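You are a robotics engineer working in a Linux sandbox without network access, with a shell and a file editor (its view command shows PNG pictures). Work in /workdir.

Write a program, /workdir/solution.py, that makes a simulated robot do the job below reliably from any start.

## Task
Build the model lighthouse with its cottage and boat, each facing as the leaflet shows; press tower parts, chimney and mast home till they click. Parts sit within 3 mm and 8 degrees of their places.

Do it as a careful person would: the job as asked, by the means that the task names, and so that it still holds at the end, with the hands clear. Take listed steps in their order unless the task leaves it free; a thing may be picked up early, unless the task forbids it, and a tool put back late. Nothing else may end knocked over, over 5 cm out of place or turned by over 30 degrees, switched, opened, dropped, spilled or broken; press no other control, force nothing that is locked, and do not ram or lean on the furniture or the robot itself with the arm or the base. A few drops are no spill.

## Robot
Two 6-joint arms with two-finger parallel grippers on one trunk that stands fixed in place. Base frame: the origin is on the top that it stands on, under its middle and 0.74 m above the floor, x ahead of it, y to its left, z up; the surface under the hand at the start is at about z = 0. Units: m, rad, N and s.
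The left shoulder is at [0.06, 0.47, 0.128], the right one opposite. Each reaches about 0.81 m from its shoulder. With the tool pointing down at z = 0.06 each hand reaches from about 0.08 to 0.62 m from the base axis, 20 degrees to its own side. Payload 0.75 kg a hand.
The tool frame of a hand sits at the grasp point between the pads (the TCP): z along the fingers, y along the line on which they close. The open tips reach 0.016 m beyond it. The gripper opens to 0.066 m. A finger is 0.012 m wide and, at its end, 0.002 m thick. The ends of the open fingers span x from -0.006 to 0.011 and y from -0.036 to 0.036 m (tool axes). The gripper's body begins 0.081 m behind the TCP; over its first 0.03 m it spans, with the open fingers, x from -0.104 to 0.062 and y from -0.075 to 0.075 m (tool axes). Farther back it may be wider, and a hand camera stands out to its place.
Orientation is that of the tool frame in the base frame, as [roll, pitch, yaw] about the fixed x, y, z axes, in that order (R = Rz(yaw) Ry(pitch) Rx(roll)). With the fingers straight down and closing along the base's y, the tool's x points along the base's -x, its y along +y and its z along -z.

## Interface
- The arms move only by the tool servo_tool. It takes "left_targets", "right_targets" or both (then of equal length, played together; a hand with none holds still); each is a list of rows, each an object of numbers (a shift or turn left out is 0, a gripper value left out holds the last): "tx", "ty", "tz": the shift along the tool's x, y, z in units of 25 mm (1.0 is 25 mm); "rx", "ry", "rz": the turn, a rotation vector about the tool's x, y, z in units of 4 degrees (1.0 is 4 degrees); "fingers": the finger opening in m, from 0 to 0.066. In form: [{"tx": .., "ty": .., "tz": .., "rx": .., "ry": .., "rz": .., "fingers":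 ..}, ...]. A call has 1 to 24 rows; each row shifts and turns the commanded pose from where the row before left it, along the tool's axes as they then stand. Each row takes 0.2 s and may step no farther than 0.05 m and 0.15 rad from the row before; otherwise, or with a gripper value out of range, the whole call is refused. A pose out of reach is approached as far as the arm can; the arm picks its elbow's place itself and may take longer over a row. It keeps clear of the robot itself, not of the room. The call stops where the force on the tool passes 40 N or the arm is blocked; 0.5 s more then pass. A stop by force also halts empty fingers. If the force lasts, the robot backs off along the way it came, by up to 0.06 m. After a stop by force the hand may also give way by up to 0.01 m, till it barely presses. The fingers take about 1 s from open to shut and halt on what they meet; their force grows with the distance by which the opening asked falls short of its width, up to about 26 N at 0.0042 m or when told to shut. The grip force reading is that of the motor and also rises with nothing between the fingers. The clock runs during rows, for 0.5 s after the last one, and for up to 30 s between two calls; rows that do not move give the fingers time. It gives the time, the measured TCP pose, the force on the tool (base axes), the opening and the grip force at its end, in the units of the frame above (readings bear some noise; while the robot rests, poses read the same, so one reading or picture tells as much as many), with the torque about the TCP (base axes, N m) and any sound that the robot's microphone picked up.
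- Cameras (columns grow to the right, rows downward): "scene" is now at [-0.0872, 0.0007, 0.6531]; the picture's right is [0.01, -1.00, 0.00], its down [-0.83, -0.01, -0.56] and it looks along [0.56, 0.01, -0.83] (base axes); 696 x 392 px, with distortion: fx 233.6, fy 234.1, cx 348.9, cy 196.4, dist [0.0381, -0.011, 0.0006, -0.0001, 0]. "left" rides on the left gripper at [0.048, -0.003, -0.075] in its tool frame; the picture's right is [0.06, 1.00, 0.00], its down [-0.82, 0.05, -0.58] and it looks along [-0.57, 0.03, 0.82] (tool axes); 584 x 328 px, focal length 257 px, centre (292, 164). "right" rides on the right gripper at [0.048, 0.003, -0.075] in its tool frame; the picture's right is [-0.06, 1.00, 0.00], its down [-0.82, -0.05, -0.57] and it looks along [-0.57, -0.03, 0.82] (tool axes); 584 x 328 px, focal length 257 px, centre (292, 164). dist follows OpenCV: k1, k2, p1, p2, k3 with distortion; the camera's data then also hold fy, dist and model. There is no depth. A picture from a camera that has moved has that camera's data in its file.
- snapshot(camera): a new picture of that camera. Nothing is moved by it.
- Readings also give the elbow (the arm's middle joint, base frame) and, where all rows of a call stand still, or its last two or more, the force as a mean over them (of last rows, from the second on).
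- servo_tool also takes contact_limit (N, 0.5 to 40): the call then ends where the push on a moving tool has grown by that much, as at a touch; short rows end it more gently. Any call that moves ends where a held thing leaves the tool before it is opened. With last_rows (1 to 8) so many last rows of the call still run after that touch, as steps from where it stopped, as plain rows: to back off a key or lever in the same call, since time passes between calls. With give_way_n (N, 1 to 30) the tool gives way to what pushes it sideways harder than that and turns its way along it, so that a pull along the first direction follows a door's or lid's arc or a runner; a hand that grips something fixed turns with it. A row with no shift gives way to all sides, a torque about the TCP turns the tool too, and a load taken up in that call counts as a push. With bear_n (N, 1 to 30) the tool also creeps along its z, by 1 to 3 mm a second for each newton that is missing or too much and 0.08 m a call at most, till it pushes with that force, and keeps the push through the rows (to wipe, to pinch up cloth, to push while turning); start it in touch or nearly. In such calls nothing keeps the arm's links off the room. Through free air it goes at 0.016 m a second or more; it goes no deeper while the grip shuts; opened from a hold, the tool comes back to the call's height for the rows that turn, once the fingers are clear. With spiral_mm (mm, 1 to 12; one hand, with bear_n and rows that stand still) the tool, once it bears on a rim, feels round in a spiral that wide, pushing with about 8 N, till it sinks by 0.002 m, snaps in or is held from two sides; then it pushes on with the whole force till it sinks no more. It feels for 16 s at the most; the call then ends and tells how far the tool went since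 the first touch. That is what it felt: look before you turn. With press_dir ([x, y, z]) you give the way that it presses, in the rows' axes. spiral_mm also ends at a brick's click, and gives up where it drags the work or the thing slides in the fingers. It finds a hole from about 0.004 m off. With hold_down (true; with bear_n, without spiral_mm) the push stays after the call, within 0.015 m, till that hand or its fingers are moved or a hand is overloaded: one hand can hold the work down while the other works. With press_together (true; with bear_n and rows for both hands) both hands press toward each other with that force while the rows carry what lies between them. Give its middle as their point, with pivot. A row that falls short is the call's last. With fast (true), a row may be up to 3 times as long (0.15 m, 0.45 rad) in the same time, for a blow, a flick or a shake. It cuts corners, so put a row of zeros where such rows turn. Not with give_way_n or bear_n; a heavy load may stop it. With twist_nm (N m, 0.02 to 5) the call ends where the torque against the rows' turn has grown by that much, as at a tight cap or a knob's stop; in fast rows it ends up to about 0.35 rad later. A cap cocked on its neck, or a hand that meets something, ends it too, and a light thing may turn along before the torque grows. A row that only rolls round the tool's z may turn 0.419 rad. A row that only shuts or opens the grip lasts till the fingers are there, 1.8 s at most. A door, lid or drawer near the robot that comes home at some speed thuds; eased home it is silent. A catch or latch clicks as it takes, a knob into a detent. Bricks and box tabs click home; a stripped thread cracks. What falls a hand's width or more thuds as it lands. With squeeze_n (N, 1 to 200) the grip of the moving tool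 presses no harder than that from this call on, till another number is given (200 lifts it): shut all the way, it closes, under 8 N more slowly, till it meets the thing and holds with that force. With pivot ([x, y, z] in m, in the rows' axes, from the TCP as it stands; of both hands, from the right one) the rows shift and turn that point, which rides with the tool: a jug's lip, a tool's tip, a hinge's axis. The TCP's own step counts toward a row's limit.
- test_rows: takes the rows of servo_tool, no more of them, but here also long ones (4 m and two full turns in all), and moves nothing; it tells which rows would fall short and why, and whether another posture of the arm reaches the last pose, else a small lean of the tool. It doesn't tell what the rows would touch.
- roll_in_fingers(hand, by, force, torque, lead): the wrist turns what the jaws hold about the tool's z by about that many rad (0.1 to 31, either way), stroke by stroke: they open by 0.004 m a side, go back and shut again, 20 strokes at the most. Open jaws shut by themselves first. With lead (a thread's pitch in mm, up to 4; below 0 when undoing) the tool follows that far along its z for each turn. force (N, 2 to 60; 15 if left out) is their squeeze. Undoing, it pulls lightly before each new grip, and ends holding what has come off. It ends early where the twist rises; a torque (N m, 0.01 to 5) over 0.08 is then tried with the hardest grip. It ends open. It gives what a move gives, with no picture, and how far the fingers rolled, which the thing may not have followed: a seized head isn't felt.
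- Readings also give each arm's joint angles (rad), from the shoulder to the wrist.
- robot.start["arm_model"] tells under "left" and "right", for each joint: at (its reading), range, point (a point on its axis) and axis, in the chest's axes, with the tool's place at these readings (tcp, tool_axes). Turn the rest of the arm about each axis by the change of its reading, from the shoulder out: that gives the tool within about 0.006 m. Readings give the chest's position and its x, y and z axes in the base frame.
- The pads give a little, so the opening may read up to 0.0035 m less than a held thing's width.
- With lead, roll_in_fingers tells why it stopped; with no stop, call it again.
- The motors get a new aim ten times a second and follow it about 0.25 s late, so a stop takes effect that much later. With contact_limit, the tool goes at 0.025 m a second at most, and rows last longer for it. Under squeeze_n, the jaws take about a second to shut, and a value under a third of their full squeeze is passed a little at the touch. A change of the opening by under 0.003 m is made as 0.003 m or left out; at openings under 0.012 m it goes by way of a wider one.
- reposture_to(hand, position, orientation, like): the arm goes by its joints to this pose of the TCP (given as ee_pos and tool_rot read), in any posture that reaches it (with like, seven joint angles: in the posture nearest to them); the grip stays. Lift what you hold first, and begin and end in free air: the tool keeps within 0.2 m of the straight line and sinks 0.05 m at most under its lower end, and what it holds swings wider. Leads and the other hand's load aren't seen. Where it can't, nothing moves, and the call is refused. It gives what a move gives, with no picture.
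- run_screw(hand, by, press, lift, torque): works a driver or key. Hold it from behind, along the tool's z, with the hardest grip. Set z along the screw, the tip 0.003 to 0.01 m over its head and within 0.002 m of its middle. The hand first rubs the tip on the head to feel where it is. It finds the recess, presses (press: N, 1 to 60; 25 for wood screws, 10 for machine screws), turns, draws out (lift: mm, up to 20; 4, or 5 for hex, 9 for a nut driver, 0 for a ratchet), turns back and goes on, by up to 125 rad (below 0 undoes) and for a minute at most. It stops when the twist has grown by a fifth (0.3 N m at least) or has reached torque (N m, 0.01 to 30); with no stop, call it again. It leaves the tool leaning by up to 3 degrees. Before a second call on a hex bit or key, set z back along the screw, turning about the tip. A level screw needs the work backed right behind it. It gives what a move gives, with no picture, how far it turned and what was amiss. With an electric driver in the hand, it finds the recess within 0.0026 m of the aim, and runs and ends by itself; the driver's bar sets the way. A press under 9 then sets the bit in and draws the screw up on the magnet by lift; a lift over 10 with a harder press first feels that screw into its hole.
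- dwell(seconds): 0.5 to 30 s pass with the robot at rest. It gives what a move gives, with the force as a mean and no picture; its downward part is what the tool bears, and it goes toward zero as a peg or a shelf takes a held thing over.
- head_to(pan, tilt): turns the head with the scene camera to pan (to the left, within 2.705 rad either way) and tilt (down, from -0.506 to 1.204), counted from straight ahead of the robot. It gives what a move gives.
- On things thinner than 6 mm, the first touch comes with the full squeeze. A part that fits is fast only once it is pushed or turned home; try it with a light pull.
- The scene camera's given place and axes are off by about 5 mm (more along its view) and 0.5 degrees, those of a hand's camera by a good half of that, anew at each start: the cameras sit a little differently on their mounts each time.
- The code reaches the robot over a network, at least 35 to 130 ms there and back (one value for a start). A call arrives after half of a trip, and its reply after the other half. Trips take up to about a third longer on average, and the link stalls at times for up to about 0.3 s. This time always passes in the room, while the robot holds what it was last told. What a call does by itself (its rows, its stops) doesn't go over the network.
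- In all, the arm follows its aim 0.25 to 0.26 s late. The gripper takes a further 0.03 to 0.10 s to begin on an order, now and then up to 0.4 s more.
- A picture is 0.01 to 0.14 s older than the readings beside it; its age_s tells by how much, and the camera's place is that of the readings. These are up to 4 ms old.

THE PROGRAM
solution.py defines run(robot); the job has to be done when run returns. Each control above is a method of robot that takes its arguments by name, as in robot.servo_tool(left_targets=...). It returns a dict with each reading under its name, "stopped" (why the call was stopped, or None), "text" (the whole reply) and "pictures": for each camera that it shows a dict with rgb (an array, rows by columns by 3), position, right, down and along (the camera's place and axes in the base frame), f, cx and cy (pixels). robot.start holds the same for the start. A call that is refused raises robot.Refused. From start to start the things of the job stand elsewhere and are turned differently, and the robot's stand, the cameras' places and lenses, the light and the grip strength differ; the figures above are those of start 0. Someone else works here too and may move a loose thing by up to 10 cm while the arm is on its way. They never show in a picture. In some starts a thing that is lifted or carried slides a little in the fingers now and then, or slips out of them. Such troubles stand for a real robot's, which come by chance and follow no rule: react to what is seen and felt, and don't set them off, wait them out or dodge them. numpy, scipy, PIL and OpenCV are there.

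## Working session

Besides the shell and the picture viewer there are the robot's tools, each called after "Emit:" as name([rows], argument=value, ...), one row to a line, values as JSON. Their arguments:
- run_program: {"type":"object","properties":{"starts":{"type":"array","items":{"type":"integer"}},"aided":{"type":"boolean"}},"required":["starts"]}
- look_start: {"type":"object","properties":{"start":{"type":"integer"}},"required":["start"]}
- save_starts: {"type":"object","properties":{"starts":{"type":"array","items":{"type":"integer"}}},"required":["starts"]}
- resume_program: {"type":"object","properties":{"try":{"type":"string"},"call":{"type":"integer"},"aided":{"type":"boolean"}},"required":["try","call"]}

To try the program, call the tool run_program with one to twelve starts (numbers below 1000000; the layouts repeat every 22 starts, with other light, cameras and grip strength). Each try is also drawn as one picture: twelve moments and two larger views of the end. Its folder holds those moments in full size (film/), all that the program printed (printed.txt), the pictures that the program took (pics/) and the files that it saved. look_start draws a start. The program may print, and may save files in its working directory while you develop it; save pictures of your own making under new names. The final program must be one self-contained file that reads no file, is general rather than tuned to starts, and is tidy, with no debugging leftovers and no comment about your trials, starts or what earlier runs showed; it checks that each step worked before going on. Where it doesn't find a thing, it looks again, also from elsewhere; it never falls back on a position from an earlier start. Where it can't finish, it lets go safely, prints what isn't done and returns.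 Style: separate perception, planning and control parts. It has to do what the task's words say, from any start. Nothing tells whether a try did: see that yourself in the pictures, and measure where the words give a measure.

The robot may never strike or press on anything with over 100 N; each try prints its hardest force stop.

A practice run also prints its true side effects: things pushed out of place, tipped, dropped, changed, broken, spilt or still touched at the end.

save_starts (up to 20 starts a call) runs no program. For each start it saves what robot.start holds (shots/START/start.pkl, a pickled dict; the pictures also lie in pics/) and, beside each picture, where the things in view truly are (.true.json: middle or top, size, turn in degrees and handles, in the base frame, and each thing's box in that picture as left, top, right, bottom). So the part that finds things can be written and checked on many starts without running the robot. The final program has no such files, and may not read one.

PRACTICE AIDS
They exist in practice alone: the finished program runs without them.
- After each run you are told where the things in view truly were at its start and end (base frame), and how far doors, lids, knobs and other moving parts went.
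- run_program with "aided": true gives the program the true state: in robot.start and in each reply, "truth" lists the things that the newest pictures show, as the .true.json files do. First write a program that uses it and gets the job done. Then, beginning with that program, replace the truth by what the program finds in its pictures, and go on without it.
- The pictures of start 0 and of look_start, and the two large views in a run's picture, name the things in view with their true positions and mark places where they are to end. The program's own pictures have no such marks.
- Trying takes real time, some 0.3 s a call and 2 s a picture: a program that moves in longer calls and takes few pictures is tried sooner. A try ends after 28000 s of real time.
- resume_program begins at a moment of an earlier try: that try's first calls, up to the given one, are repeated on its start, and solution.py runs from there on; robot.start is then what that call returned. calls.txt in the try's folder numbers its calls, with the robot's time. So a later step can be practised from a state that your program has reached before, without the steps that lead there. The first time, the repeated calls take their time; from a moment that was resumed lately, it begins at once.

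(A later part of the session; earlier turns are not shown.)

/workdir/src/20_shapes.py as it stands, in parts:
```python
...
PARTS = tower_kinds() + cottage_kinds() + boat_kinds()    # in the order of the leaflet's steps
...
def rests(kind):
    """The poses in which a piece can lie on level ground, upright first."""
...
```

```bash
cd /workdir && cat src/80_scout.py src/85_hands.py src/90_job.py
```

```text
# ======================================================================================
# Control: looking around
# ======================================================================================

HEAD_POSES = ((0, 0.9), (0.3, 0.75), (-0.3, 0.75), (0, 1.15), (0, 0.55))    # pan and tilt
SEARCH_PLACES = ((0.62, 0.25), (0.65, 0.05), (0.42, 0.3), (0.38, 0.05), (0.42, -0.3), (0.62, -0.3), (0.65, -0.1),
                 (0.5, 0.5), (0.25, 0.2), (0.25, -0.2), (0.5, -0.5))
FACING_EVIDENCE = 150    # in pixels times log odds
PARKED = np.array([0.0, -0.25, 1.55, 0, 1.3, 0])


def oblique_and_new(target, shots, slant=35 * DEG, fronts=np.zeros((1, 3))):
    """Rates lines of sight: best are those at a slant, well apart from the earlier shots' and against the fronts."""
    earlier = np.reshape([shot.sight(target) for shot in shots], (-1, 3))

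    def merit(sights):
        apart = np.arccos(np.clip(sights @ earlier.T, -1, 1)).min(1, initial=1.2)
        return 3 * apart - ((np.arccos(-sights[:, 2]) - slant) / (18 * DEG)) ** 2 + 9 * np.maximum(-sights @ fronts.T, 0).mean(1)
    return merit


class Scout:
    """Takes the cameras where they are needed, and keeps the world up to date."""

    def __init__(self, robot, world, arms):
        self.robot, self.world, self.arms = robot, world, arms

    def park(self, side):
        if np.abs(self.arms[side].tool.joints - PARKED).max() > 0.15:
            self.arms[side].travel(PARKED)

    def call(self, side):
        """Gives an arm the table to itself."""
        if not self.world.held(OTHER[side]):
            self.park(OTHER[side])
        return self.arms[side]

    def overview(self, pan, tilt):
        self.robot.head_to(pan=pan, tilt=tilt)
        return View(self.robot.snapshot(camera="scene")["pictures"]["scene"])

    def spot(self, view, kind, names, allowed):
        """Looks for large things of one kind in a picture of the whole table."""
        world = self.world
        guesses = guess_places(world, [view], kind, [np.eye(4)], allowed, len(names) + 1)
        for guess in sorted(guesses, key=lambda guess: -guess.score):
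            wanted = [name for name in names if not world.knows(name)]
            if wanted and guess.score > 0.38 and not any(clashes(guess, thing) for thing in world.present()):
                world.put(wanted[0], kind, guess.pose, resting_doubt(kind, guess.pose, 10 * MM, 1.5 * DEG))
        return all(map(world.knows, names))

    def survey_table(self):
        """Finds the leaflet's stand, gets the arms out of the picture, and finds the island, the trays and any clutter."""
        world = self.world
        for pose in HEAD_POSES:
            if self.spot(self.overview(*pose), KINDS["leaflet"], ["leaflet"], lambda places: places[:, 0] < 0.45):
                break
        for side in SIDES:
            self.arms[side].sync(world.tools[side].joints + (LAG_RISING + LAG_FALLING) / 2)
            self.park(side)
        for pose in HEAD_POSES:
            view = self.overview(*pose)
            if not world.knows("island") and not self.spot(view, KINDS["island"], ["island"], in_workspace):
                continue
            complete = self.spot(view, KINDS["tray"], ["first tray", "second tray"], lambda places: world.ground.firm(places, 0.05))
            world.ground.survey(view, world.present(), world.things["island"].placed()[:3, 3])
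            if complete:
                return
        if not world.knows("island"):
            raise Trouble("the island isn't to be seen")

    def look(self, arm, things, shifted=()):
        """Takes a picture and fits things in it, in this order; shifted tells how far some may have been shifted."""
        shot = arm.shoot()
        for thing in dict.fromkeys(things):
            self.world.sight(shot, thing, dict(shifted).get(thing))
        return shot

    def visit(self, sides, target, distance, merit):
        """Takes a hand's camera to a view of a target; gives the arm, or None."""
        plan = plan_view(self.world, [side for side in sides if not self.world.held(side)], target, distance, merit)
        if plan is None:
            return None
        arm = self.call(plan[0])
        if self.world.openings[arm.side] < WIDE_OPEN - 0.004:
            arm.grip(WIDE_OPEN)
        arm.travel(plan[1])
        return arm

    def survey_kit(self):
        """Looks at the island and the trays with both hands, which also shows where the hands truly are."""
        world, shots = self.world, []
        for side in SIDES:
            fixtures = [thing for thing in world.present() if thing.kind.name in ("island", "tray")]
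            for thing in fixtures:
                if thing.kind.name == "island" or thing.placed()[1, 3] * SHOULDER[side][1] > 0:
                    target, earlier = thing.placed()[:3, 3], []
                    for _ in range(2):
                        arm = self.visit([side], target, 0.16 + 0.85 * thing.kind.mesh.radius, oblique_and_new(target, earlier))
                        if arm is not None:
                            earlier.append(self.look(arm, [thing] + [other for other in fixtures if other is not thing]))
                    shots += earlier
        return shots

    def landmarks(self, place, but=None):
        """The known things around a place by which a camera can tell where it is, the island first."""
        things = [thing for thing in self.world.near(place, 0.13) if thing is not but and thing.kind.name != "leaflet"]
        return [self.world.things["island"]] + things[:7]

    def on_table(self, places):
        return self.world.ground.firm(places, 0)

    def take_stock(self):
        """Finds all parts; those that aren't clear from afar get a closer look."""
        scores = identify(self.world, self.world.views(self.survey_kit()), PARTS, usual_rests, self.on_table)
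        for thing, score in scores.items():
            if score < 0.55 or thing.placed()[2, 2] < 0.9:
                self.examine(thing, usual_rests(thing.kind))
        self.search(usual_rests)

    def examine(self, thing, resting):
        """Looks at a loose piece from close by till it is clear how it lies and faces. Gives whether it is there."""
        world, kind, shots, fronts = self.world, thing.kind, [], np.zeros((1, 3))
        place = apply(thing.placed(), kind.mesh.middle)
        for _ in range(5):
            arm = self.visit(SIDES, place, 0.15, oblique_and_new(place, shots, 40 * DEG, fronts))
            if arm is None:
                break
            shots.append(self.look(arm, self.landmarks(place, thing)))
            if len(shots) <= 2:
                thing.lost = True
                if not identify(world, world.views(shots), [kind], lambda _: resting, lambda places: norm((places - place)[:, :2]) < 0.03):
                    continue
            elif thing.lost:
                break
            clear = len(shots) > 1 or thing.placed()[2, 2] > 0.9
            if kind.facings > 1 and thing.placed()[2, 2] > 0.9:
                poses, scores = facings(world, world.views(shots), thing)
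                likely = poses[scores > -FACING_EVIDENCE]
                thing.pose, fronts = poses[scores.argmax()], -likely[:, :3, 1]
                clear = (likely[:, :3, 0] @ thing.pose[:3, 0]).min() > np.cos(12 * DEG)
            if (world.sight(shots[-1], thing) or 0) > GOOD_FIT and clear:
                break
        thing.examined = not thing.lost
        return thing.examined

    def search(self, resting, around=None):
        """Looks for the missing parts: around a place first, if one is given, and then all over the table."""
        world, shots = self.world, []
        targets = [(around, 0.26)] * 3 * (around is not None) + [(np.array([x, y, 0]), 0.3) for x, y in SEARCH_PLACES]
        for target, distance in targets:
            missing = [kind for kind in PARTS if not world.knows(kind.name)]
            if not missing:
                return
            arm = self.visit(SIDES, target, distance, oblique_and_new(target, shots[-2:], 25 * DEG))
            if arm is not None:
                shots.append(self.look(arm, self.landmarks(target)))
                for thing in identify(world, world.views(shots[-2:]), missing, resting, self.on_table):
                    self.examine(thing, resting(thing.kind))
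# ======================================================================================
# Control: picking, fitting and pressing
# ======================================================================================

SLIPPED = spread(3 * MM, 7 * DEG)    # so far a piece may have slid in the fingers
WAIST_SLANT = np.array([0.0012, 0, 0, 0, 0, 0])    # with each step down the waist turns a little, so that it doesn't stick


class Missing(Trouble):
    """A thing isn't where it was."""

    def __init__(self, thing):
        super().__init__(f"the {thing.name} isn't where it was")
        self.thing = thing


class Handler:
    """Carries out one move."""

    def __init__(self, scout, move):
        self.scout, self.world, self.move = scout, scout.world, move
        self.arm, self.thing, self.hold = scout.call(move.side), move.thing, move.hold

    def joints(self, tool, shift=0):
        joints = self.arm.tool.joints_for(shifted(tool, shift))
        if not np.isfinite(joints).all():
            raise Trouble(f"the {self.arm.side} arm can't reach so far")
        return joints

    def glide(self, tool, start, end, steps):
        """Creeps along a line of shifts from a pose that may change as more becomes known."""
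        for shift in np.linspace(start, end, steps + 1)[1:]:
            self.arm.creep(self.joints(tool(), shift))

    def draw_back(self, over, clear):
        start = self.arm.tool.at(self.arm.aim)
        self.glide(lambda: start, 0 * over, over, 4)
        self.arm.follow([self.joints(start, clear)], 0.012)

    def check_grip(self):
        opening, least = self.world.openings[self.arm.side], self.hold.width - 0.004 if self.hold.exact else 0.005
        if not max(least, 0.0015) < opening < self.hold.width + 0.003:
            raise Trouble(f"the fingers don't hold the {self.thing.name} properly")

    def watch_resting(self):
        """Looks at the piece where it stands, making sure that it is still there."""
        thing = self.thing
        shot = self.scout.look(self.arm, self.scout.landmarks(thing.placed()[:3, 3], thing) + [thing],
                               {thing: resting_doubt(thing.kind, thing.placed(), 4 * MM, 8 * DEG)})
        if shot.qualities.get(thing.name, 1) < 0.3:
            raise Missing(thing)

    def watch_held(self):
        self.check_grip()
        self.world.loosen(self.thing, spread(0.15 * MM, 0.25 * DEG))
        return self.scout.look(self.arm, [self.thing], {self.thing: SLIPPED})

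    def pick(self):
        arm, thing, world = self.arm, self.thing, self.world
        thing.pose = self.move.source

        def grasp():
            return thing.placed() @ self.hold.tool

        over, clear = approach(thing.kind, grasp(), False)
        arm.grip(opening_for(self.hold.width))
        arm.travel(self.joints(grasp(), clear))
        for start, end, steps in ((clear, (clear + over) / 2, 2), ((clear + over) / 2, over, 3), (over, 3 * MM * UP, 4)):
            self.watch_resting()
            self.glide(grasp, start, end, steps)
        self.watch_resting()
        for _ in range(5):
            arm.creep(self.joints(grasp()))
            if norm(arm.error()) < 1.2 * MM:
                break
        if norm(arm.error()) > 4 * MM:
            raise Trouble(f"the fingers don't get down to the {thing.name}")
        arm.grip(0)
        self.check_grip()
        self.take_hold()
        self.draw_back(over, clear)
        self.watch_held()

    def take_hold(self):
        """Enters that the piece has been drawn between the pads and now rides with the tool."""
        world, thing, tool = self.world, self.thing, self.arm.tool
        centre, across, pose = tool.placed()[:3, 3], tool.placed()[:3, 1], thing.placed()
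        noise = spread(0.5 * MM, (1.5 if self.hold.exact else 15) * DEG)
        noise[:3, :3] += np.outer(across, across) * (2 * MM) ** 2
        world.belief.attach(thing, tool, noise)
        if self.hold.exact:
            row = np.r_[across, np.cross(pose[:3, :3] @ self.hold.contact, across)]
            middle = shifted(pose, across * ((centre - apply(pose, self.hold.contact)) @ across))
            world.belief.measure(thing, tool, middle, np.outer(row, row) / (0.3 * MM) ** 2)

    def let_go(self, resting_on, fitting):
        """Opens the fingers and draws back, leaving the piece on something."""
        arm = self.arm
        arm.relax()
        self.world.belief.attach(self.thing, resting_on, spread(0.5 * MM, 1 * DEG))
        arm.grip(opening_for(self.hold.width, fitting))
        self.draw_back(*approach(self.thing.kind, arm.tool.placed(), fitting))

    def lower(self, tool, height):
        """Lowers the tool from a height over a pose until what it holds stands on something."""
        while height > -0.008:
            height -= 2.5 * MM
            self.arm.creep(self.joints(tool(), UP * height), upright=False)
            if self.arm.error()[2] > 3.5 * MM:
                return

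    def set_down(self):
        """Puts the piece on the table or a tray."""
        arm, thing, target = self.arm, self.thing, self.move.target

        def tool():
            pose = target @ (inverse(thing.pose) if self.hold.exact else self.hold.tool)
            return shifted(pose, UP * (self.world.floor(target[None, :3, 3])[0] - apply(pose @ thing.pose, thing.kind.mesh.hull)[:, 2].min()))

        over, clear = approach(thing.kind, tool(), False)
        arm.travel(self.joints(tool(), clear))
        self.scout.look(arm, self.scout.landmarks(target[:3, 3], thing))
        self.watch_held()
        self.glide(tool, clear, over, 4)
        self.glide(tool, over, 5 * MM * UP, 3)
        self.lower(tool, 5 * MM)
        self.let_go(None, False)
        thing.examined = False

    def watch_fit(self):
        """Looks at the held piece and at what it goes onto."""
        world, thing = self.world, self.thing
        island, below, support = world.things["island"], [], world.things[thing.kind.on]
        while support is not island:
            below.append(support)
            support = support.parent
        self.check_grip()
        world.loosen(thing, spread(0.15 * MM, 0.25 * DEG))
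        others = [other for other in world.near(thing.placed()[:3, 3], 0.1) if other.parent not in (None, self.arm.tool)]
        shot = self.scout.look(self.arm, [thing, island, *below[:3], *others[:3]],
                               {thing: SLIPPED, island: resting_doubt(island.kind, island.placed(), 3 * MM, 1.5 * DEG)})
        if shot.qualities.get("island", 1) < 0.25:
            raise Missing(island)

    def fit(self):
        """Puts the piece onto its peg, presses it home and lets go."""
        arm, thing, world, kind = self.arm, self.thing, self.world, self.thing.kind
        support = world.things[kind.on]
        seat = inverse(world.seat(kind)) @ self.move.target

        def tool():
            return world.seat(kind) @ seat @ inverse(thing.pose)

        over, clear = approach(kind, tool(), True)
        arm.travel(self.joints(tool(), clear))
        self.watch_fit()
        self.glide(tool, clear, over, 4)
        lip = (kind.rise + 2.5) * MM
        for attempt in range(8):
            self.watch_fit()
            for step in (3, 2, 1, 0):
                arm.creep(self.joints(tool(), UP * (lip + 3 * MM * step)) - step * WAIST_SLANT)
                if step == 1:
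                    self.watch_fit()
            for _ in range(8):
                if norm(arm.error()[:2]) < 0.7 * MM and abs(arm.error()[2]) < 1.5 * MM:
                    break
                arm.creep(self.joints(tool(), UP * lip))
            clicks = arm.clicks
            self.lower(tool, lip)
            if (thing.placed() - world.seat(kind))[2, 3] < 0.55 * kind.depth * MM:
                break
            arm.relax()
            self.glide(tool, UP * lip, over, 2)
        else:
            self.glide(tool, over, clear, 2)
            raise Trouble(f"the {thing.name} doesn't go onto its peg")
        home = self.press(lambda: arm.clicks > clicks) if kind.clicks else True
        self.let_go(support, True)
        return home

    def press(self, done):
        """Pushes straight down, harder step by step, until done."""
        arm, side = self.arm, self.arm.side
        rest = arm.tool.joints
        sinking = np.linalg.solve(jacobian(side, rest), np.r_[-UP, 0, 0, 0])
        base = rest + np.where(sinking > 0, LAG_RISING, LAG_FALLING) + sinking * MM
        for force in range(6, 40, 3):
            if done():
                return True
            if arm.force() > 36:
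                break
            arm.command_to(base + yielding(side, rest, -force * UP))
        return done()
# ======================================================================================
# Control: the job
# ======================================================================================

class Job:
    def __init__(self, robot):
        self.world = World(robot.start)
        self.arms = {side: Arm(robot, self.world, side) for side in SIDES}
        self.scout, self.done = Scout(robot, self.world, self.arms), []

    def work(self):
        self.scout.survey_table()
        self.scout.take_stock()
        for kind in PARTS:
            self.install(kind)
            self.done.append(kind)

    def install(self, kind):
        world, failed = self.world, []
        for _ in range(8):
            thing = world.things[kind.name]
            if not thing.examined and (kind.facings > 1 or thing.placed()[2, 2] < 0.9):
                self.scout.examine(thing, usual_rests(kind))
            move = plan_move(world, thing, failed)
            handler = Handler(self.scout, move)
            try:
                handler.pick()
                if not move.final:
                    handler.set_down()
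                    continue
                handler.fit()
                self.settle(thing, handler.arm, move)
                return
            except Missing as missing:
                print(missing)
                missing.thing.lost = True
                self.scout.search(usual_rests, missing.thing.placed()[:3, 3])
        raise Trouble(f"the {kind.name} isn't in its place")

    def settle(self, thing, arm, move):
        world, support = self.world, self.world.things[thing.kind.on]
        seat = world.seat(thing.kind) @ frame(rotation=turn(2, heading(move.target) - heading(world.seat(thing.kind))) if thing.kind.round or thing.kind.fold > 1 else np.eye(3))
        world.put(thing.name, thing.kind, seat, spread(0.01 * MM, 0.01 * DEG), support)
        world.belief.attach(thing, support, spread((0.3 * MM, 0.3 * MM, 0.3 * MM), (0.15 * DEG, 0.15 * DEG, 0.1 * DEG if thing.kind.round else 1.5 * DEG)))
        self.scout.look(arm, [world.things["island"], support, thing])


def run(robot):
    Job(robot).work()
```

```bash
cd /workdir && cat dev/x_trace.py; cat dev/x5.py; wc -l runs/022_start0/log.txt; ls runs/022_start0 | head -30; cut -c1-200 runs/022_start0/log.txt | tail -150
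```

```text
# tracing wrapper round the real program: log.txt (details), short prints, overlay pictures v###.jpg
exec(open('/workdir/dev/aid.py').read())
import sys,pickle,time,traceback,os
LOG=open('log.txt','w',buffering=1)
def log(*a): print(*a,file=LOG)
class Spy:
    def __init__(s,robot):
        s.robot,s.start,s.Refused,s.truth,s.n,s.log=robot,robot.start,robot.Refused,{},0,[]; s.see(robot.start)
    def see(s,r):
        for t in r.get('truth') or []:
            if t['name'] in TRUE: s.truth[TRUE[t['name']]]=dict(t,n=s.n)
    def __getattr__(s,name):
        def call(**kw):
            try: r=getattr(s.robot,name)(**kw)
            except s.Refused as e: log('REFUSED',s.n,name,e); s.log.append((name,kw,None)); raise
            s.n+=1; s.see(r); s.log.append((name,kw,{k:v for k,v in r.items() if k!='text'} if KEEP else None))
            if r.get('stopped') or r.get('heard'): log('  !!',s.n,(r.get('stopped') or '')[:150],r.get('heard',''))
            return r
        return call
KEEP=True; SPY=None
def short(n): return n if ' ' not in n else ''.join(x[0] for x in n.split())
def wrap_method(cls,name,before=None,after=None):
    f=getattr(cls,name)
    def g(self,*a,**k):
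        if before: before(self,*a,**k)
        r=f(self,*a,**k)
        if after: after(self,r,*a,**k)
        return r
    setattr(cls,name,g)
def true_rel(w,name):
    """error of the estimate, judged from the island"""
    T=SPY.truth
    if name not in T or T[name]['n']!=SPY.n or 'island' not in T: return ''
    k=KINDS[name]; P=inverse(w.things['island'].placed())@w.things[name].placed(); Q=inverse(true_pose(T['island']))
    e=apply(P,k.mesh.middle)-apply(Q,T[name]['centre'])
    return ' err[%s]'%' '.join('%.1f'%v for v in true_pose(T['island'])[:3,:3]@e/MM)+(' yaw %.0f'%np.degrees(wrap(heading(P)-heading(Q)-T[name]['yaw']*DEG)))*(not k.round)+' tilt %d/%.0f'%(T[name]['tilt'],np.degrees(np.arccos(min(1,P[2,2]))))
FOCUS=[None]
def after_look(s,shot,arm,things,shifted=()):
    w=s.world; f=FOCUS[0]
    log('  look',SPY.n,arm.side[0],' '.join('%s %.2f'%(short(k)[:5],v) for k,v in shot.qualities.items()),true_rel(w,f.name) if f is not None and not f.lost else '')
    B=w.bodies(); cv2.imwrite('v%04d.jpg'%SPY.n,label(draw(shot.view,B,[i for i,t in enumerate(w.present()) if t.name in shot.qualities],s=1.5),'%d %s'%(SPY.n,f.name if f else '')),[1,88])
wrap_method(Scout,'look',after=after_look)
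def state(arm,tag):
    r=arm.reply; s=arm.side; f=FOCUS[0]; w=arm.world; x=''
    if f is not None and f.parent is arm.tool and w.knows(f.kind.on):
        S=w.seat(f.kind); P=f.placed(); d=(P-S)[:3,3]/MM
        if norm(d)<60: x=' rel[%.1f %.1f %.1f] tilt %.1f'%(*d,np.degrees(np.arccos(min(1,P[:3,2]@S[:3,2]))))
    log('   ',SPY.n,tag,'e[%.1f %.1f %.1f]'%tuple(arm.error()/MM),'lag',' '.join('%d'%v for v in (arm.commanded()-arm.tool.joints)*1e3),'F %.0f %.0f %.0f'%tuple(r[s+'_contact_force']),'op %.1f'%(r[s+'_opening']/MM),x)
wrap_method(Arm,'creep',after=lambda a,r,*x,**k:state(a,'creep' if k.get('upright',True) else 'lower'))
wrap_method(Arm,'command_to',after=lambda a,r,*x:state(a,'cmd') if sys._getframe(2).f_code.co_name!='creep' else 0)
wrap_method(Arm,'grip',after=lambda a,r,*x:state(a,'grip'))
wrap_method(Arm,'travel',after=lambda a,r,*x:state(a,'travel'))
def begin(tag):
    def f(h,*a):
        FOCUS[0]=h.thing; m=h.move; T=(m.source if tag=='pick' else m.target)@m.hold.tool
        log('==',SPY.n,tag,h.thing.name,m.side,'exact' if m.hold.exact else 'pinch','w%.0f'%(m.hold.width/MM),'lean %.0f'%np.degrees(np.arctan2(-T[2,0],-T[2,2])),'at',T[:3,3].round(3),'q',h.arm.tool.joints_for(T).round(2))
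    return f
for nm in('pick','fit','set_down'): wrap_method(Handler,nm,before=begin(nm))
wrap_method(Handler,'press',after=lambda h,r,*a:log('  pressed',r))
def ex(s,t,*a): FOCUS[0]=t; log('==',SPY.n,'examine',t.name)
wrap_method(Scout,'examine',before=ex,after=lambda s,r,t,*a:log('  examined',r,true_rel(s.world,t.name) if r else ''))
wrap_method(Scout,'search',before=lambda s,*a:log('==',SPY.n,'search',[k.name for k in PARTS if not s.world.knows(k.name)]))
_identify=identify
def identify(*a):
    r=_identify(*a); log('  identified',' '.join('%s %.2f'%(short(t.name),v) for t,v in r.items())); return r
_facings=facings
def facings(*a):
    P,sc=_facings(*a); far=np.abs(wrap((np.arange(len(sc))-sc.argmax())*2*np.pi/len(sc)))>.22; log('  facings best',sc.argmax(),'margin %.0f'%-sc[far].max()); return P,sc
_init=Trouble.__init__
def init(self,*a): _init(self,*a); log('TROUBLE',SPY.n,str(self)[:200])
Trouble.__init__=init
_run=run
def run(robot):
    global SPY
    SPY=Spy(robot); t=time.time()
    try: _run(SPY)
    except Exception: log(traceback.format_exc()); print(traceback.format_exc()[-300:])
    finally:
        print('calls',SPY.n,'real %.0f'%(time.time()-t))
        if KEEP: pickle.dump((SPY.start,SPY.log),open('log.pkl','wb'))
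exec(open('/workdir/dev/x_trace.py').read())
253 runs/022_start0/log.txt
calls.txt
film
film.png
log.pkl
log.txt
pics
printed.txt
solution.py
v0013.jpg
v0016.jpg
v0019.jpg
v0023.jpg
v0028.jpg
v0031.jpg
v0034.jpg
v0038.jpg
v0043.jpg
v0046.jpg
v0051.jpg
v0054.jpg
v0057.jpg
v0061.jpg
v0066.jpg
v0071.jpg
v0074.jpg
v0078.jpg
v0083.jpg
v0093.jpg
v0096.jpg
v0101.jpg
  look 118 r foot 0.78 islan 0.78  err[-1.0 -0.6 0.2] yaw -0 tilt 2/1
    119 creep e[-0.4 1.7 1.4] lag -4 -34 -11 4 -1 -2 F 16 14 -2 op 55.8  rel[0.8 -0.3 22.9] tilt 0.3
    120 creep e[-1.1 0.2 -0.3] lag -5 -30 -22 7 6 -4 F 15 13 -3 op 55.8  rel[-0.3 -1.3 18.2] tilt 0.2
    121 creep e[1.2 -0.8 3.5] lag -2 -2 -21 5 6 1 F -6 -3 2 op 55.8  rel[1.6 -1.6 18.9] tilt 0.4
  look 122 r foot 0.81 islan 0.80  err[-0.3 -0.4 0.1] yaw -0 tilt 0/0
    123 creep e[1.7 -0.2 4.6] lag -1 0 -16 4 4 0 F -0 0 3 op 55.8  rel[1.6 -0.4 17.1] tilt 0.4
    124 creep e[1.3 -0.4 -0.9] lag 0 -6 -12 2 3 1 F -3 -4 2 op 55.8  rel[1.0 -0.8 11.6] tilt 0.1
    125 creep e[0.7 -0.6 -1.2] lag 1 -31 -3 2 -7 0 F -1 -1 -4 op 55.8  rel[0.4 -1.0 11.3] tilt 0.4
    126 creep e[1.6 -0.3 -2.4] lag 3 -35 -4 0 0 1 F 14 13 -1 op 55.8  rel[1.3 -0.6 10.1] tilt 0.1
    127 creep e[0.9 -0.6 -2.5] lag 4 -37 -4 0 0 0 F 15 12 -2 op 55.8  rel[0.7 -1.0 10.0] tilt 0.2
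    128 creep e[0.8 -0.7 -2.4] lag 5 -39 -5 1 1 1 F 9 8 -4 op 55.8  rel[0.5 -1.0 10.1] tilt 0.1
    129 creep e[-2.0 0.8 -2.7] lag 0 -43 -3 4 -4 0 F 7 6 -6 op 55.8  rel[-2.2 0.3 9.9] tilt 0.5
    130 creep e[-2.4 2.0 0.6] lag -1 -40 -4 -1 -4 1 F 16 14 -3 op 55.8  rel[-2.6 1.7 13.1] tilt 0.2
    131 creep e[-1.3 1.6 -0.5] lag -3 -37 -13 -1 8 0 F 15 13 -3 op 55.8  rel[-1.5 1.3 12.0] tilt 0.4
    132 lower e[-1.1 -0.2 -2.1] lag -3 -13 -6 3 -4 -3 F -12 -10 -2 op 55.8  rel[-1.4 -0.7 7.9] tilt 0.5
    133 lower e[-1.1 -0.1 -0.5] lag -4 -13 1 4 -16 -2 F -8 -5 1 op 55.8  rel[-1.3 -0.6 7.1] tilt 0.5
    134 lower e[-0.7 0.2 -0.5] lag -3 -13 0 0 -14 2 F 1 1 4 op 55.8  rel[-0.9 -0.2 4.5] tilt 0.1
    135 lower e[-0.4 0.3 1.0] lag -4 -12 2 2 -19 4 F -1 -0 4 op 55.8  rel[-0.6 -0.1 3.5] tilt 0.1
    136 lower e[-0.4 -0.0 1.3] lag -4 -7 -6 1 -10 8 F 3 2 10 op 55.8  rel[-0.5 -0.3 1.3] tilt 0.3
    137 lower e[-0.4 -0.0 3.7] lag -4 0 -8 1 -10 11 F 0 -0 13 op 55.8  rel[-0.5 -0.3 1.2] tilt 0.3
    138 cmd e[-0.3 -0.0 3.7] lag -2 3 6 4 1 -7 F -3 -3 9 op 55.8  rel[-0.5 -0.3 1.2] tilt 0.4
    139 cmd e[-0.5 -0.1 3.6] lag -2 6 13 3 1 -7 F -6 -5 10 op 55.8  rel[-0.7 -0.4 1.1] tilt 0.2
  !! 140  snap
    140 cmd e[-0.9 -0.5 2.9] lag -2 9 18 1 1 -6 F 2 2 11 op 55.8  rel[-1.1 -0.8 0.4] tilt 0.1
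  pressed True
    141 cmd e[0.0 0.2 -0.0] lag 0 -19 -5 0 0 1 F 0 1 0 op 55.8  rel[-1.1 -0.7 0.4] tilt 0.1
    142 grip e[0.0 0.2 -0.0] lag 0 -19 -5 0 0 1 F 0 -1 -0 op 64.8 
    143 creep e[-2.2 -1.1 -6.0] lag 0 -30 -10 -1 -2 4 F -2 -1 -4 op 64.8 
    144 creep e[-1.5 -0.3 -7.8] lag 0 -40 -10 -2 -1 1 F 2 2 -6 op 64.8 
    145 creep e[-0.7 0.2 -3.5] lag -1 -44 -3 -1 -9 3 F 3 3 -7 op 64.8 
    146 creep e[0.3 0.2 1.4] lag -2 -35 -12 1 2 -1 F 8 9 -2 op 64.8 
  look 148 r islan 0.83 foot 0.78  err[-0.1 -0.0 0.0] yaw 0 tilt 0/0
== 148 pick wide red ring right exact w50 lean 20 at [ 0.542 -0.394  0.027] q [ 0.19  0.4   1.77  0.    0.62 -0.24]
    149 grip e[-1.7 0.4 -7.0] lag -5 -37 -9 7 14 -3 F 12 11 -2 op 64.8 
    151 travel e[0.0 -1.5 0.4] lag -2 -29 0 1 -6 1 F 12 2 -1 op 64.8 
  look 152 r st 0.96 nrr 0.84 nwr 0.81 beaco 0.82 wrr 0.75  err[-1.4 -2.5 0.4] tilt 0/0
    153 creep e[-0.0 -3.4 0.9] lag 2 -6 -1 5 -9 -2 F -3 -1 3 op 64.8 
    154 creep e[-0.3 -1.6 2.4] lag 2 1 -7 6 -2 -6 F 1 -1 4 op 64.8 
  look 155 r st 0.96 nrr 0.87 nwr 0.81 beaco 0.74 wrr 0.78  err[-1.4 -2.4 0.4] tilt 0/0
    156 creep e[0.3 -0.5 0.6] lag 2 1 -9 5 3 -5 F 0 0 4 op 64.8 
    157 creep e[-1.7 -0.6 -2.2] lag 2 -4 -6 7 -9 -8 F -4 -0 3 op 64.8 
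    158 creep e[1.2 0.5 0.6] lag 1 -2 -5 5 0 -7 F 1 0 4 op 64.8 
  look 159 r st 0.84 nrr 0.93 nwr 0.83 beaco 0.70 wrr 0.77  err[-1.5 -2.4 0.4] tilt 0/0
    160 creep e[0.8 0.0 0.1] lag 1 -1 -8 7 5 -6 F 1 -1 4 op 64.8 
    161 creep e[-0.3 -0.3 0.3] lag 1 -1 -7 8 0 -7 F -1 -0 2 op 64.8 
    162 creep e[0.1 0.2 0.6] lag 1 -2 -3 6 -5 -3 F 1 1 4 op 64.8 
    163 creep e[0.4 0.6 0.3] lag 1 -2 -4 0 -2 3 F 1 0 4 op 64.8 
  look 164 r st 0.85 nwr 0.79 beaco 0.67 wrr 0.82  err[-1.5 -2.4 0.3] tilt 0/0
    165 creep e[-0.3 0.6 -0.0] lag 1 0 -8 0 1 5 F 2 0 4 op 64.8 
    166 grip e[-0.7 0.5 -1.2] lag 0 -2 -8 4 1 0 F -4 -2 2 op 50.2 
    167 creep e[-3.0 0.5 -5.0] lag 0 -31 -10 0 -3 0 F 2 1 -8 op 50.2 
    168 creep e[-1.7 0.7 -3.2] lag 0 -32 -13 -3 0 2 F 2 0 -8 op 50.2 
    169 creep e[0.2 1.2 0.2] lag 0 -30 -12 -10 2 8 F 5 1 -6 op 50.2 
    170 creep e[-0.2 -0.2 -0.1] lag 0 -30 -13 -5 1 8 F 2 1 -8 op 50.2 
  look 172 r wrr 0.88  err[-1.0 -1.7 0.4] tilt 0/1
== 172 fit wide red ring right exact w50 lean 20 at [ 0.509 -0.082  0.091] q [ 0.73  0.69  1.03  0.02  1.09 -0.36]
    174 travel e[-1.7 0.6 -1.1] lag 1 -12 -5 4 -4 -4 F 0 -0 3 op 50.2 
  look 175 r wrr 0.81 islan 0.85 foot 0.77  err[-0.8 0.2 -0.3] tilt 1/0
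    176 creep e[-1.0 0.6 1.7] lag 2 -11 2 1 -13 -2 F -1 -2 3 op 50.2  rel[-6.3 -8.3 53.9] tilt 0.4
    177 creep e[0.7 -0.3 -1.0] lag 4 -8 -6 0 0 0 F 2 2 3 op 50.2  rel[-2.8 -6.1 41.8] tilt 0.3
    178 creep e[-0.8 -1.9 -0.2] lag 6 -6 -8 -2 -9 1 F -5 -6 0 op 50.2  rel[-2.7 -4.9 33.2] tilt 0.4
    179 creep e[-1.4 0.2 -1.6] lag 2 -6 -12 3 -4 -3 F -6 -7 0 op 50.2  rel[-1.4 0.2 22.4] tilt 0.2
  look 180 r wrr 0.77 islan 0.83 foot 0.55  err[-0.4 -0.5 -0.2] tilt 0/0
    181 creep e[-1.7 2.8 0.7] lag -3 -7 -5 7 -7 -6 F -3 -2 2 op 50.2  rel[-0.3 1.1 22.1] tilt 0.2
    182 creep e[0.7 0.5 0.2] lag 0 -13 5 1 -15 -2 F -7 -6 1 op 50.2  rel[1.5 -0.6 18.7] tilt 0.3
    183 creep e[1.8 0.6 -0.9] lag 1 -29 6 1 -10 -2 F 9 8 2 op 50.2  rel[2.3 0.0 14.6] tilt 0.2
  look 184 r wrr 0.76 islan 0.81 foot 0.55  err[-0.9 -0.2 -0.2] tilt 0/0
    185 creep e[2.0 -0.5 -0.9] lag 3 -31 7 2 -8 -3 F 10 8 -0 op 50.2  rel[2.0 -0.5 11.5] tilt 0.1
    186 creep e[1.3 0.5 -1.2] lag 3 -33 8 2 -4 -2 F 6 5 -0 op 50.2  rel[1.3 0.5 11.2] tilt 0.2
    187 creep e[-0.2 -0.6 -4.1] lag 2 -36 3 5 -3 -4 F 13 12 0 op 50.2  rel[-0.3 -0.7 8.4] tilt 0.4
    188 creep e[-1.1 -0.4 -4.2] lag 1 -39 1 4 -4 -1 F 6 4 -4 op 50.2  rel[-1.2 -0.5 8.2] tilt 0.5
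    189 creep e[-1.2 -0.5 -4.0] lag 1 -41 -1 5 -4 0 F 7 6 -3 op 50.2  rel[-1.3 -0.6 8.4] tilt 0.5
    190 creep e[-1.4 -0.2 -3.3] lag 0 -43 -3 7 -5 -2 F 8 7 -5 op 50.2  rel[-1.5 -0.3 9.2] tilt 0.5
    191 creep e[-2.2 1.3 -0.8] lag -1 -41 -5 2 -5 -1 F 8 8 -3 op 50.2  rel[-2.3 1.3 11.6] tilt 0.3
    192 creep e[-0.6 1.3 0.2] lag -1 -39 -8 0 1 1 F 14 14 -2 op 50.2  rel[-0.7 1.4 12.6] tilt 0.4
    193 creep e[-0.3 1.1 0.3] lag -1 -38 -10 -3 5 3 F 3 3 -4 op 50.2  rel[-0.4 1.2 12.7] tilt 0.4
    194 lower e[-0.5 -0.6 1.9] lag -1 -5 -8 0 -2 -2 F -3 -2 2 op 50.2  rel[-0.5 -0.6 11.9] tilt 0.1
    195 lower e[-0.0 -0.3 2.1] lag -2 -8 -2 2 -8 -6 F -2 -2 3 op 50.2  rel[-0.1 -0.3 9.6] tilt 0.2
    196 lower e[0.4 -0.3 2.8] lag -1 -8 0 3 -11 -9 F 2 3 5 op 50.2  rel[0.3 -0.3 7.8] tilt 0.1
    197 lower e[-0.3 0.0 0.7] lag -2 -7 -8 2 -1 -6 F 2 2 5 op 50.2  rel[-0.4 -0.0 3.1] tilt 0.0
    198 lower e[-0.2 -0.0 3.2] lag -2 -5 -4 2 -7 -6 F -2 -3 4 op 50.0  rel[-0.3 -0.0 3.1] tilt 0.1
    199 lower e[-0.2 0.1 4.2] lag -2 -3 -4 2 -8 -7 F -2 0 10 op 50.0  rel[-0.2 0.1 1.6] tilt 0.1
    200 cmd e[0.1 0.0 3.3] lag 5 1 6 -1 2 2 F 5 3 12 op 50.0  rel[0.0 0.1 0.8] tilt 0.3
    201 cmd e[-0.0 -0.1 3.2] lag 5 7 8 -2 7 1 F 1 0 11 op 50.0  rel[-0.1 -0.0 0.7] tilt 0.3
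    202 cmd e[-0.8 -0.4 2.8] lag 4 13 8 -2 13 3 F 4 3 13 op 50.0  rel[-0.8 -0.4 0.3] tilt 0.2
  !! 203  snap
    203 cmd e[-0.6 -0.5 2.2] lag 5 17 11 -2 17 5 F -0 -1 11 op 50.0  rel[-0.6 -0.5 -0.4] tilt 0.1
  pressed True
    204 cmd e[-0.2 -0.1 -0.0] lag 0 -21 -1 1 -6 -1 F 3 3 0 op 50.0  rel[-0.8 -0.6 -0.4] tilt 0.2
    205 grip e[-0.6 -0.4 -0.2] lag 0 -21 -2 0 -7 0 F -4 -4 -2 op 59.2 
    206 creep e[-1.3 -0.9 -6.5] lag 0 -30 -11 0 -1 2 F 6 4 -4 op 59.2 
    207 creep e[-1.3 -0.5 -7.5] lag 0 -36 -15 -2 0 0 F 2 2 -6 op 59.2 
    208 creep e[-0.4 -0.1 -3.3] lag 0 -39 -11 0 -3 0 F 2 2 -6 op 59.2 
    209 creep e[0.4 0.1 -1.7] lag -1 -40 -11 2 0 3 F 3 2 -7 op 59.2 
  look 211 r islan 0.84 foot 0.89 wrr 0.76  err[-0.5 -0.2 -0.1] tilt 0/0
== 211 pick wide white ring right exact w46 lean 25 at [ 0.637 -0.234  0.027] q [ 0.43  0.79  1.08 -0.04  0.83 -0.14]
    212 grip e[0.0 -0.6 -3.2] lag -2 -38 -7 3 0 0 F 11 11 0 op 62.0 
    214 travel e[1.1 -0.9 -2.9] lag -3 -15 4 0 -7 0 F 2 2 3 op 62.0 
  look 215 r st 0.95 wwr 0.77  err[-0.5 -1.6 0.1] tilt 0/0
    216 creep e[-0.3 -3.6 -0.5] lag 0 -7 0 5 -13 -6 F -2 -1 3 op 62.0 
    217 creep e[0.1 -2.3 0.4] lag 1 -1 -10 2 -1 -5 F -2 -2 3 op 62.0 
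  look 218 r st 0.88 beaco 0.90 wwr 0.75  err[-0.4 -1.5 0.1] tilt 0/0
    219 creep e[-1.7 -0.9 -3.1] lag 0 -3 -16 3 0 -5 F -13 -6 -1 op 62.0 
    220 creep e[-2.4 -1.6 -3.5] lag 0 -4 -19 5 -8 -8 F -13 -6 0 op 62.0 
    221 creep e[0.2 -0.6 -0.8] lag 1 -5 -16 4 -5 -5 F -14 -6 2 op 62.0 
  look 222 r st 0.92 beaco 0.81 wwr 0.73  err[-0.3 -1.6 0.2] tilt 0/0
    223 creep e[1.7 -0.4 2.2] lag 3 -4 -12 1 -4 -2 F -6 -3 3 op 62.0 
    224 creep e[2.2 0.6 4.0] lag 3 -1 -10 1 0 -1 F 1 -1 4 op 62.0 
    225 creep e[0.8 0.5 1.0] lag 2 -1 -12 2 3 -1 F -0 -0 3 op 62.0 
    226 creep e[0.6 0.8 0.7] lag 2 -2 -10 2 3 -2 F 1 0 3 op 62.0 
  look 227 r beaco 0.68 wwr 0.80  err[-0.3 -1.6 0.2] tilt 0/0
    228 creep e[-0.2 0.7 0.1] lag 1 0 -14 1 7 -2 F -1 -1 3 op 62.0 
    229 grip e[-2.1 -0.0 -3.6] lag 1 -7 -10 2 -5 -3 F -7 -3 1 op 46.4 
    230 creep e[-0.7 0.8 -5.6] lag 0 -36 -4 3 -5 -4 F -3 -2 -4 op 46.4 
    231 creep e[-0.7 1.4 -4.3] lag 0 -38 -8 0 0 -5 F 19 10 -3 op 46.4 
    232 creep e[-0.7 1.3 -3.6] lag 0 -39 -12 -5 6 1 F 11 5 -5 op 46.4 
    233 creep e[-1.8 -0.1 -4.0] lag 0 -40 -17 -5 5 4 F 4 2 -7 op 46.4 
  look 235 r wwr 0.79  err[-0.3 -1.6 -0.0] tilt 0/1
== 235 fit wide white ring right exact w46 lean 25 at [ 0.508 -0.083  0.125] q [ 0.75  0.59  1.11 -0.03  1.   -0.15]
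  !! 236 stopped in row 7 (right hand): the held thing left the tool; the commanded pose is now the measured one 
TROUBLE 236 stopped in row 7 (right hand): the held thing left the tool; the commanded pose is now the measured one
Traceback (most recent call last):
  File "<string>", line 76, in run
  File "solution.py", line 2241, in run
    Job(robot).work()
    ~~~~~~~~~~~~~~~^^
  File "solution.py", line 2207, in work
    self.install(kind)
    ~~~~~~~~~~~~^^^^^^
  File "solution.py", line 2223, in install
    handler.fit()
    ~~~~~~~~~~~^^
  File "<string>", line 26, in g
  File "solution.py", line 2151, in fit
    arm.travel(self.joints(tool(), clear))
    ~~~~~~~~~~^^^^^^^^^^^^^^^^^^^^^^^^^^^^
  File "<string>", line 26, in g
  File "solution.py", line 1798, in travel
    self.follow(plan_path(self.world, self.side, goal))
    ~~~~~~~~~~~^^^^^^^^^^^^^^^^^^^^^^^^^^^^^^^^^^^^^^^^
  File "solution.py", line 1792, in follow
    self.send(commands[1:])
    ~~~~~~~~~^^^^^^^^^^^^^^
  File "solution.py", line 1751, in send
    self.digest(reply)
    ~~~~~~~~~~~^^^^^^^
  File "solution.py", line 1736, in digest
    raise Trouble(reply["stopped"])
<run_path>.Trouble: stopped in row 7 (right hand): the held thing left the tool; the commanded pose is now the measured one
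```

View /workdir/runs/022_start0/film.png

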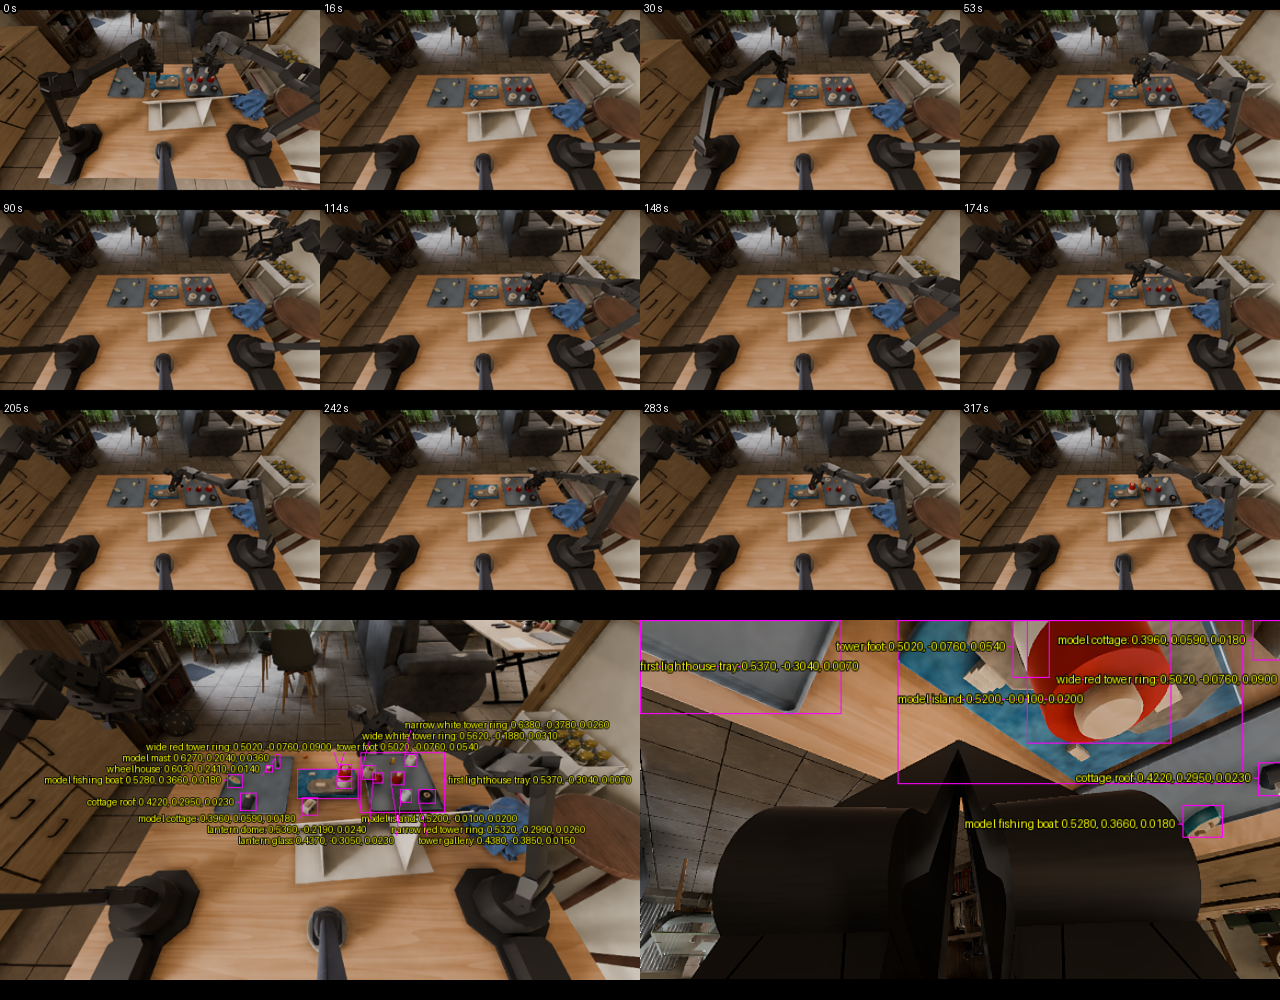

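```bash
cd /workdir && cat runs/022_start0/printed.txt | cut -c1-400; tail -5 runs/022_start0/calls.txt | cut -c1-300; cat dev/aid.py; cat dev/ed.py
```

```text
^^^^^^^^^
  File "solution.py", line 1751, in send
    self.digest(reply)
    ~~~~~~~~~~~^^^^^^^
  File "solution.py", line 1736, in digest
    raise Trouble(reply["stopped"])
<run_path>.Trouble: stopped in row 7 (right hand): the held thing left the tool; the commanded pose is now the measured one

calls 236 real 351
232 310.6 s servo_tool
233 311.6 s servo_tool
234 314.0 s servo_tool
235 314.1 s snapshot
236 317.0 s servo_tool
np.set_printoptions(suppress=True, precision=3, linewidth=190)
TRUE={'model island':'island','tower foot':'foot','wide red tower ring':'wide red ring','wide white tower ring':'wide white ring','narrow red tower ring':'narrow red ring','narrow white tower ring':'narrow white ring',
 'tower gallery':'gallery','model beacon':'beacon','lantern glass':'glass','lantern dome':'dome','model cottage':'cottage','cottage roof':'roof','model chimney':'chimney','model fishing boat':'boat','wheelhouse':'wheelhouse','model mast':'mast',
 'first lighthouse tray':'right tray','second lighthouse tray':'left tray','lighthouse leaflet':'leaflet'}
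def true_pose(t):
    c=np.array(t['centre'])
    if t['tilt']>45:
        R=turn(2,t['yaw']*DEG)@turn(0,np.pi/2); return frame(c-R[:,2]*t['size'][2]/2,R)
    return frame([c[0],c[1],t['foot_top_z'][0]],turn(2,t['yaw']*DEG))
def draw(view,bodies,ks=None,s=2,crop=None,rot=True,gamma=.8):
    im=cv2.resize((255*(view.image[...,::-1]/255)**gamma).clip(0,255).astype('u1'),None,fx=s,fy=s,interpolation=cv2.INTER_CUBIC)
    for k in (range(len(bodies)) if ks is None else ks):
        o=view.outline([bodies[k]]+bodies[:k]+bodies[k+1:],250)
        if o is None: continue
        for p in (view.pixels(apply(bodies[k][1],o.points))+.5)*s-.5: cv2.circle(im,(int(round(p[0]*4)),int(round(p[1]*4))),3,(0,255,0),-1,cv2.LINE_AA,2)
    if crop is not None:
        x0,y0,w,h=crop; x0=int(np.clip(x0,0,view.size[0]-w)); y0=int(np.clip(y0,0,view.size[1]-h)); im=im[int(y0*s):int(y0*s)+int(h*s),int(x0*s):int(x0*s)+int(w*s)]
    return np.ascontiguousarray(im[::-1,::-1] if rot else im)
def sheet(ims,c,name='/workdir/pics/a.png'):
    H=max(i.shape[0] for i in ims);W=max(i.shape[1] for i in ims)
    ims=[np.pad(i,((0,H-i.shape[0]),(0,W-i.shape[1]),(0,0))) for i in ims]
    while len(ims)%c: ims.append(ims[0]*0)
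    cv2.imwrite(name,np.vstack([np.hstack(ims[i:i+c]) for i in range(0,len(ims),c)]))
def label(im,text):
    for k,t in enumerate(text.split('\n')): cv2.putText(im,t,(4,16+16*k),0,.5,(0,0,0),3,cv2.LINE_AA); cv2.putText(im,t,(4,16+16*k),0,.5,(0,255,255),1,cv2.LINE_AA)
    return im
def six(d): return '[%s | %s]'%(' '.join('%.1f'%v for v in d[:3]/MM),' '.join('%.1f'%v for v in d[3:]/DEG))
def sub(path,old,new,n=1):
    path='/workdir/'+(path if '/' in path else [f'src/{f}' for f in __import__('os').listdir('/workdir/src') if f.startswith(path)][0])
    s=open(path).read(); assert s.count(old)==n,(path,old,s.count(old)); open(path,'w').write(s.replace(old,new))
def between(path,start,end,new):
    path='/workdir/'+(path if '/' in path else [f'src/{f}' for f in __import__('os').listdir('/workdir/src') if f.startswith(path)][0])
    s=open(path).read(); assert s.count(start)==1,(start,s.count(start)); a=s.index(start); b=len(s) if end is None else s.index(end,a+1); open(path,'w').write(s[:a]+new+s[b:])
```

```bash
cd /workdir && cat dev/lib.py | head -30; cat dev/t17.py | head -40; cat > dev/t26.py <<'EOF'
exec(open('/workdir/dev/lib.py').read())
for k in PARTS:
    print(k.name,[('%.0f/%.0f'%(np.degrees(np.arccos(np.clip(r[2,2],-1,1))),np.degrees(np.arctan2(-r[2,1],-r[2,0])))) for r in rests(k)])
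EOF
python3 dev/t26.py
```

```text
"""loads src/*.py for offline work"""
import sys,glob,pickle,json,time,os
for _f in sorted(glob.glob('/workdir/src/*.py')): exec(compile(open(_f).read(),_f,'exec'))
exec(compile(open('/workdir/dev/aid.py').read(),'/workdir/dev/aid.py','exec'))
from pal import *
def seat_of(w,kind): return w.things[kind.on].placed()@frame(np.array(kind.seat)*MM)
def lean_of(T): return np.degrees(np.arctan2(-T[...,2,0],-T[...,2,2]))
def setup(n):
    s,T=load(n); w=seeded(s,T); g=w.ground
    X,Y=np.mgrid[:g.shape[0],:g.shape[1]]*g.CELL+g.low[:,None,None]; g.inland=np.minimum(.73-X,.6-abs(Y)); g.room=np.maximum(np.hypot(X-.33,Y+.62)-.13,0)
    f=f'/workdir/dev/fix{n}.pkl'
    if os.path.exists(f):
        for nm,P in pickle.load(open(f,'rb')).items(): w.put(nm,KINDS['tray' if 'tray' in nm else nm],P,spread(MM,DEG))
    return w,T
if __name__=='__main__':
  for a in sys.argv[1:]:
    n,name=a.split(':'); w,T=setup(int(n))
    for k in PARTS:
        seat=seat_of(w,k)
        if k.name==name: break
        w.put(k.name,k,seat,spread(MM,DEG))
    th=w.things[name]; H=exact_holds(k)+pinches(k,th.placed()); out=a
    for st in (Station(w,th,H,th.placed()),Station(w,th,H,seat,True)):
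        out+='\n   '+('seat' if st.fitting else 'from')+str(st.poses[0][:3,3])
        for ph in range(2):
            for side in SIDES:
                c=st.costs[side]; ok=np.isfinite(c)
                if ok.any(): i=c.argmin(); out+=' %s %s n%d best %.0f lean %d az %d;'%('chk' if ph else 'ik',side[0],ok.sum(),c[i],lean_of(st.tools[i]),np.degrees(heading(st.tools[i]))+180)
            if not ph: st.check()
    print(out)
foot ['0/-180', '145/-122', '94/-117', '145/4', '145/176', '94/-63', '145/-58', '145/113', '94/-5', '94/-158', '94/86', '94/49', '94/167', '94/130', '180/-180']
wide red ring ['0/-180', '142/-0', '94/-0', '180/-0']
wide white ring ['0/-180', '141/-0', '94/-0', '180/-0']
narrow red ring ['0/-180', '137/-0', '94/-0', '180/-0']
narrow white ring ['0/-180', '137/-0', '93/-0', '180/-0']
gallery ['0/-180', '90/-0', '180/-0']
beacon ['0/-180', '90/-0', '180/-0']
glass ['0/-180', '90/-0', '180/-0']
dome ['0/-180', '125/-0', '86/-0', '41/-0', '180/-0']
cottage ['0/-180', '90/-0', '90/90', '90/-180', '144/-90', '180/-180', '144/90', '90/-90']
roof ['0/-180', '110/15', '121/-90', '141/118', '90/-180']
chimney ['0/-180', '90/-0', '180/-0']
boat ['0/-180', '143/90', '176/180', '143/-90', '90/180', '90/-90', '90/90']
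wheelhouse ['0/-180', '86/-90', '86/-180', '86/-0', '86/90', '180/-0']
mast ['0/-180', '94/-0', '180/-0']
```

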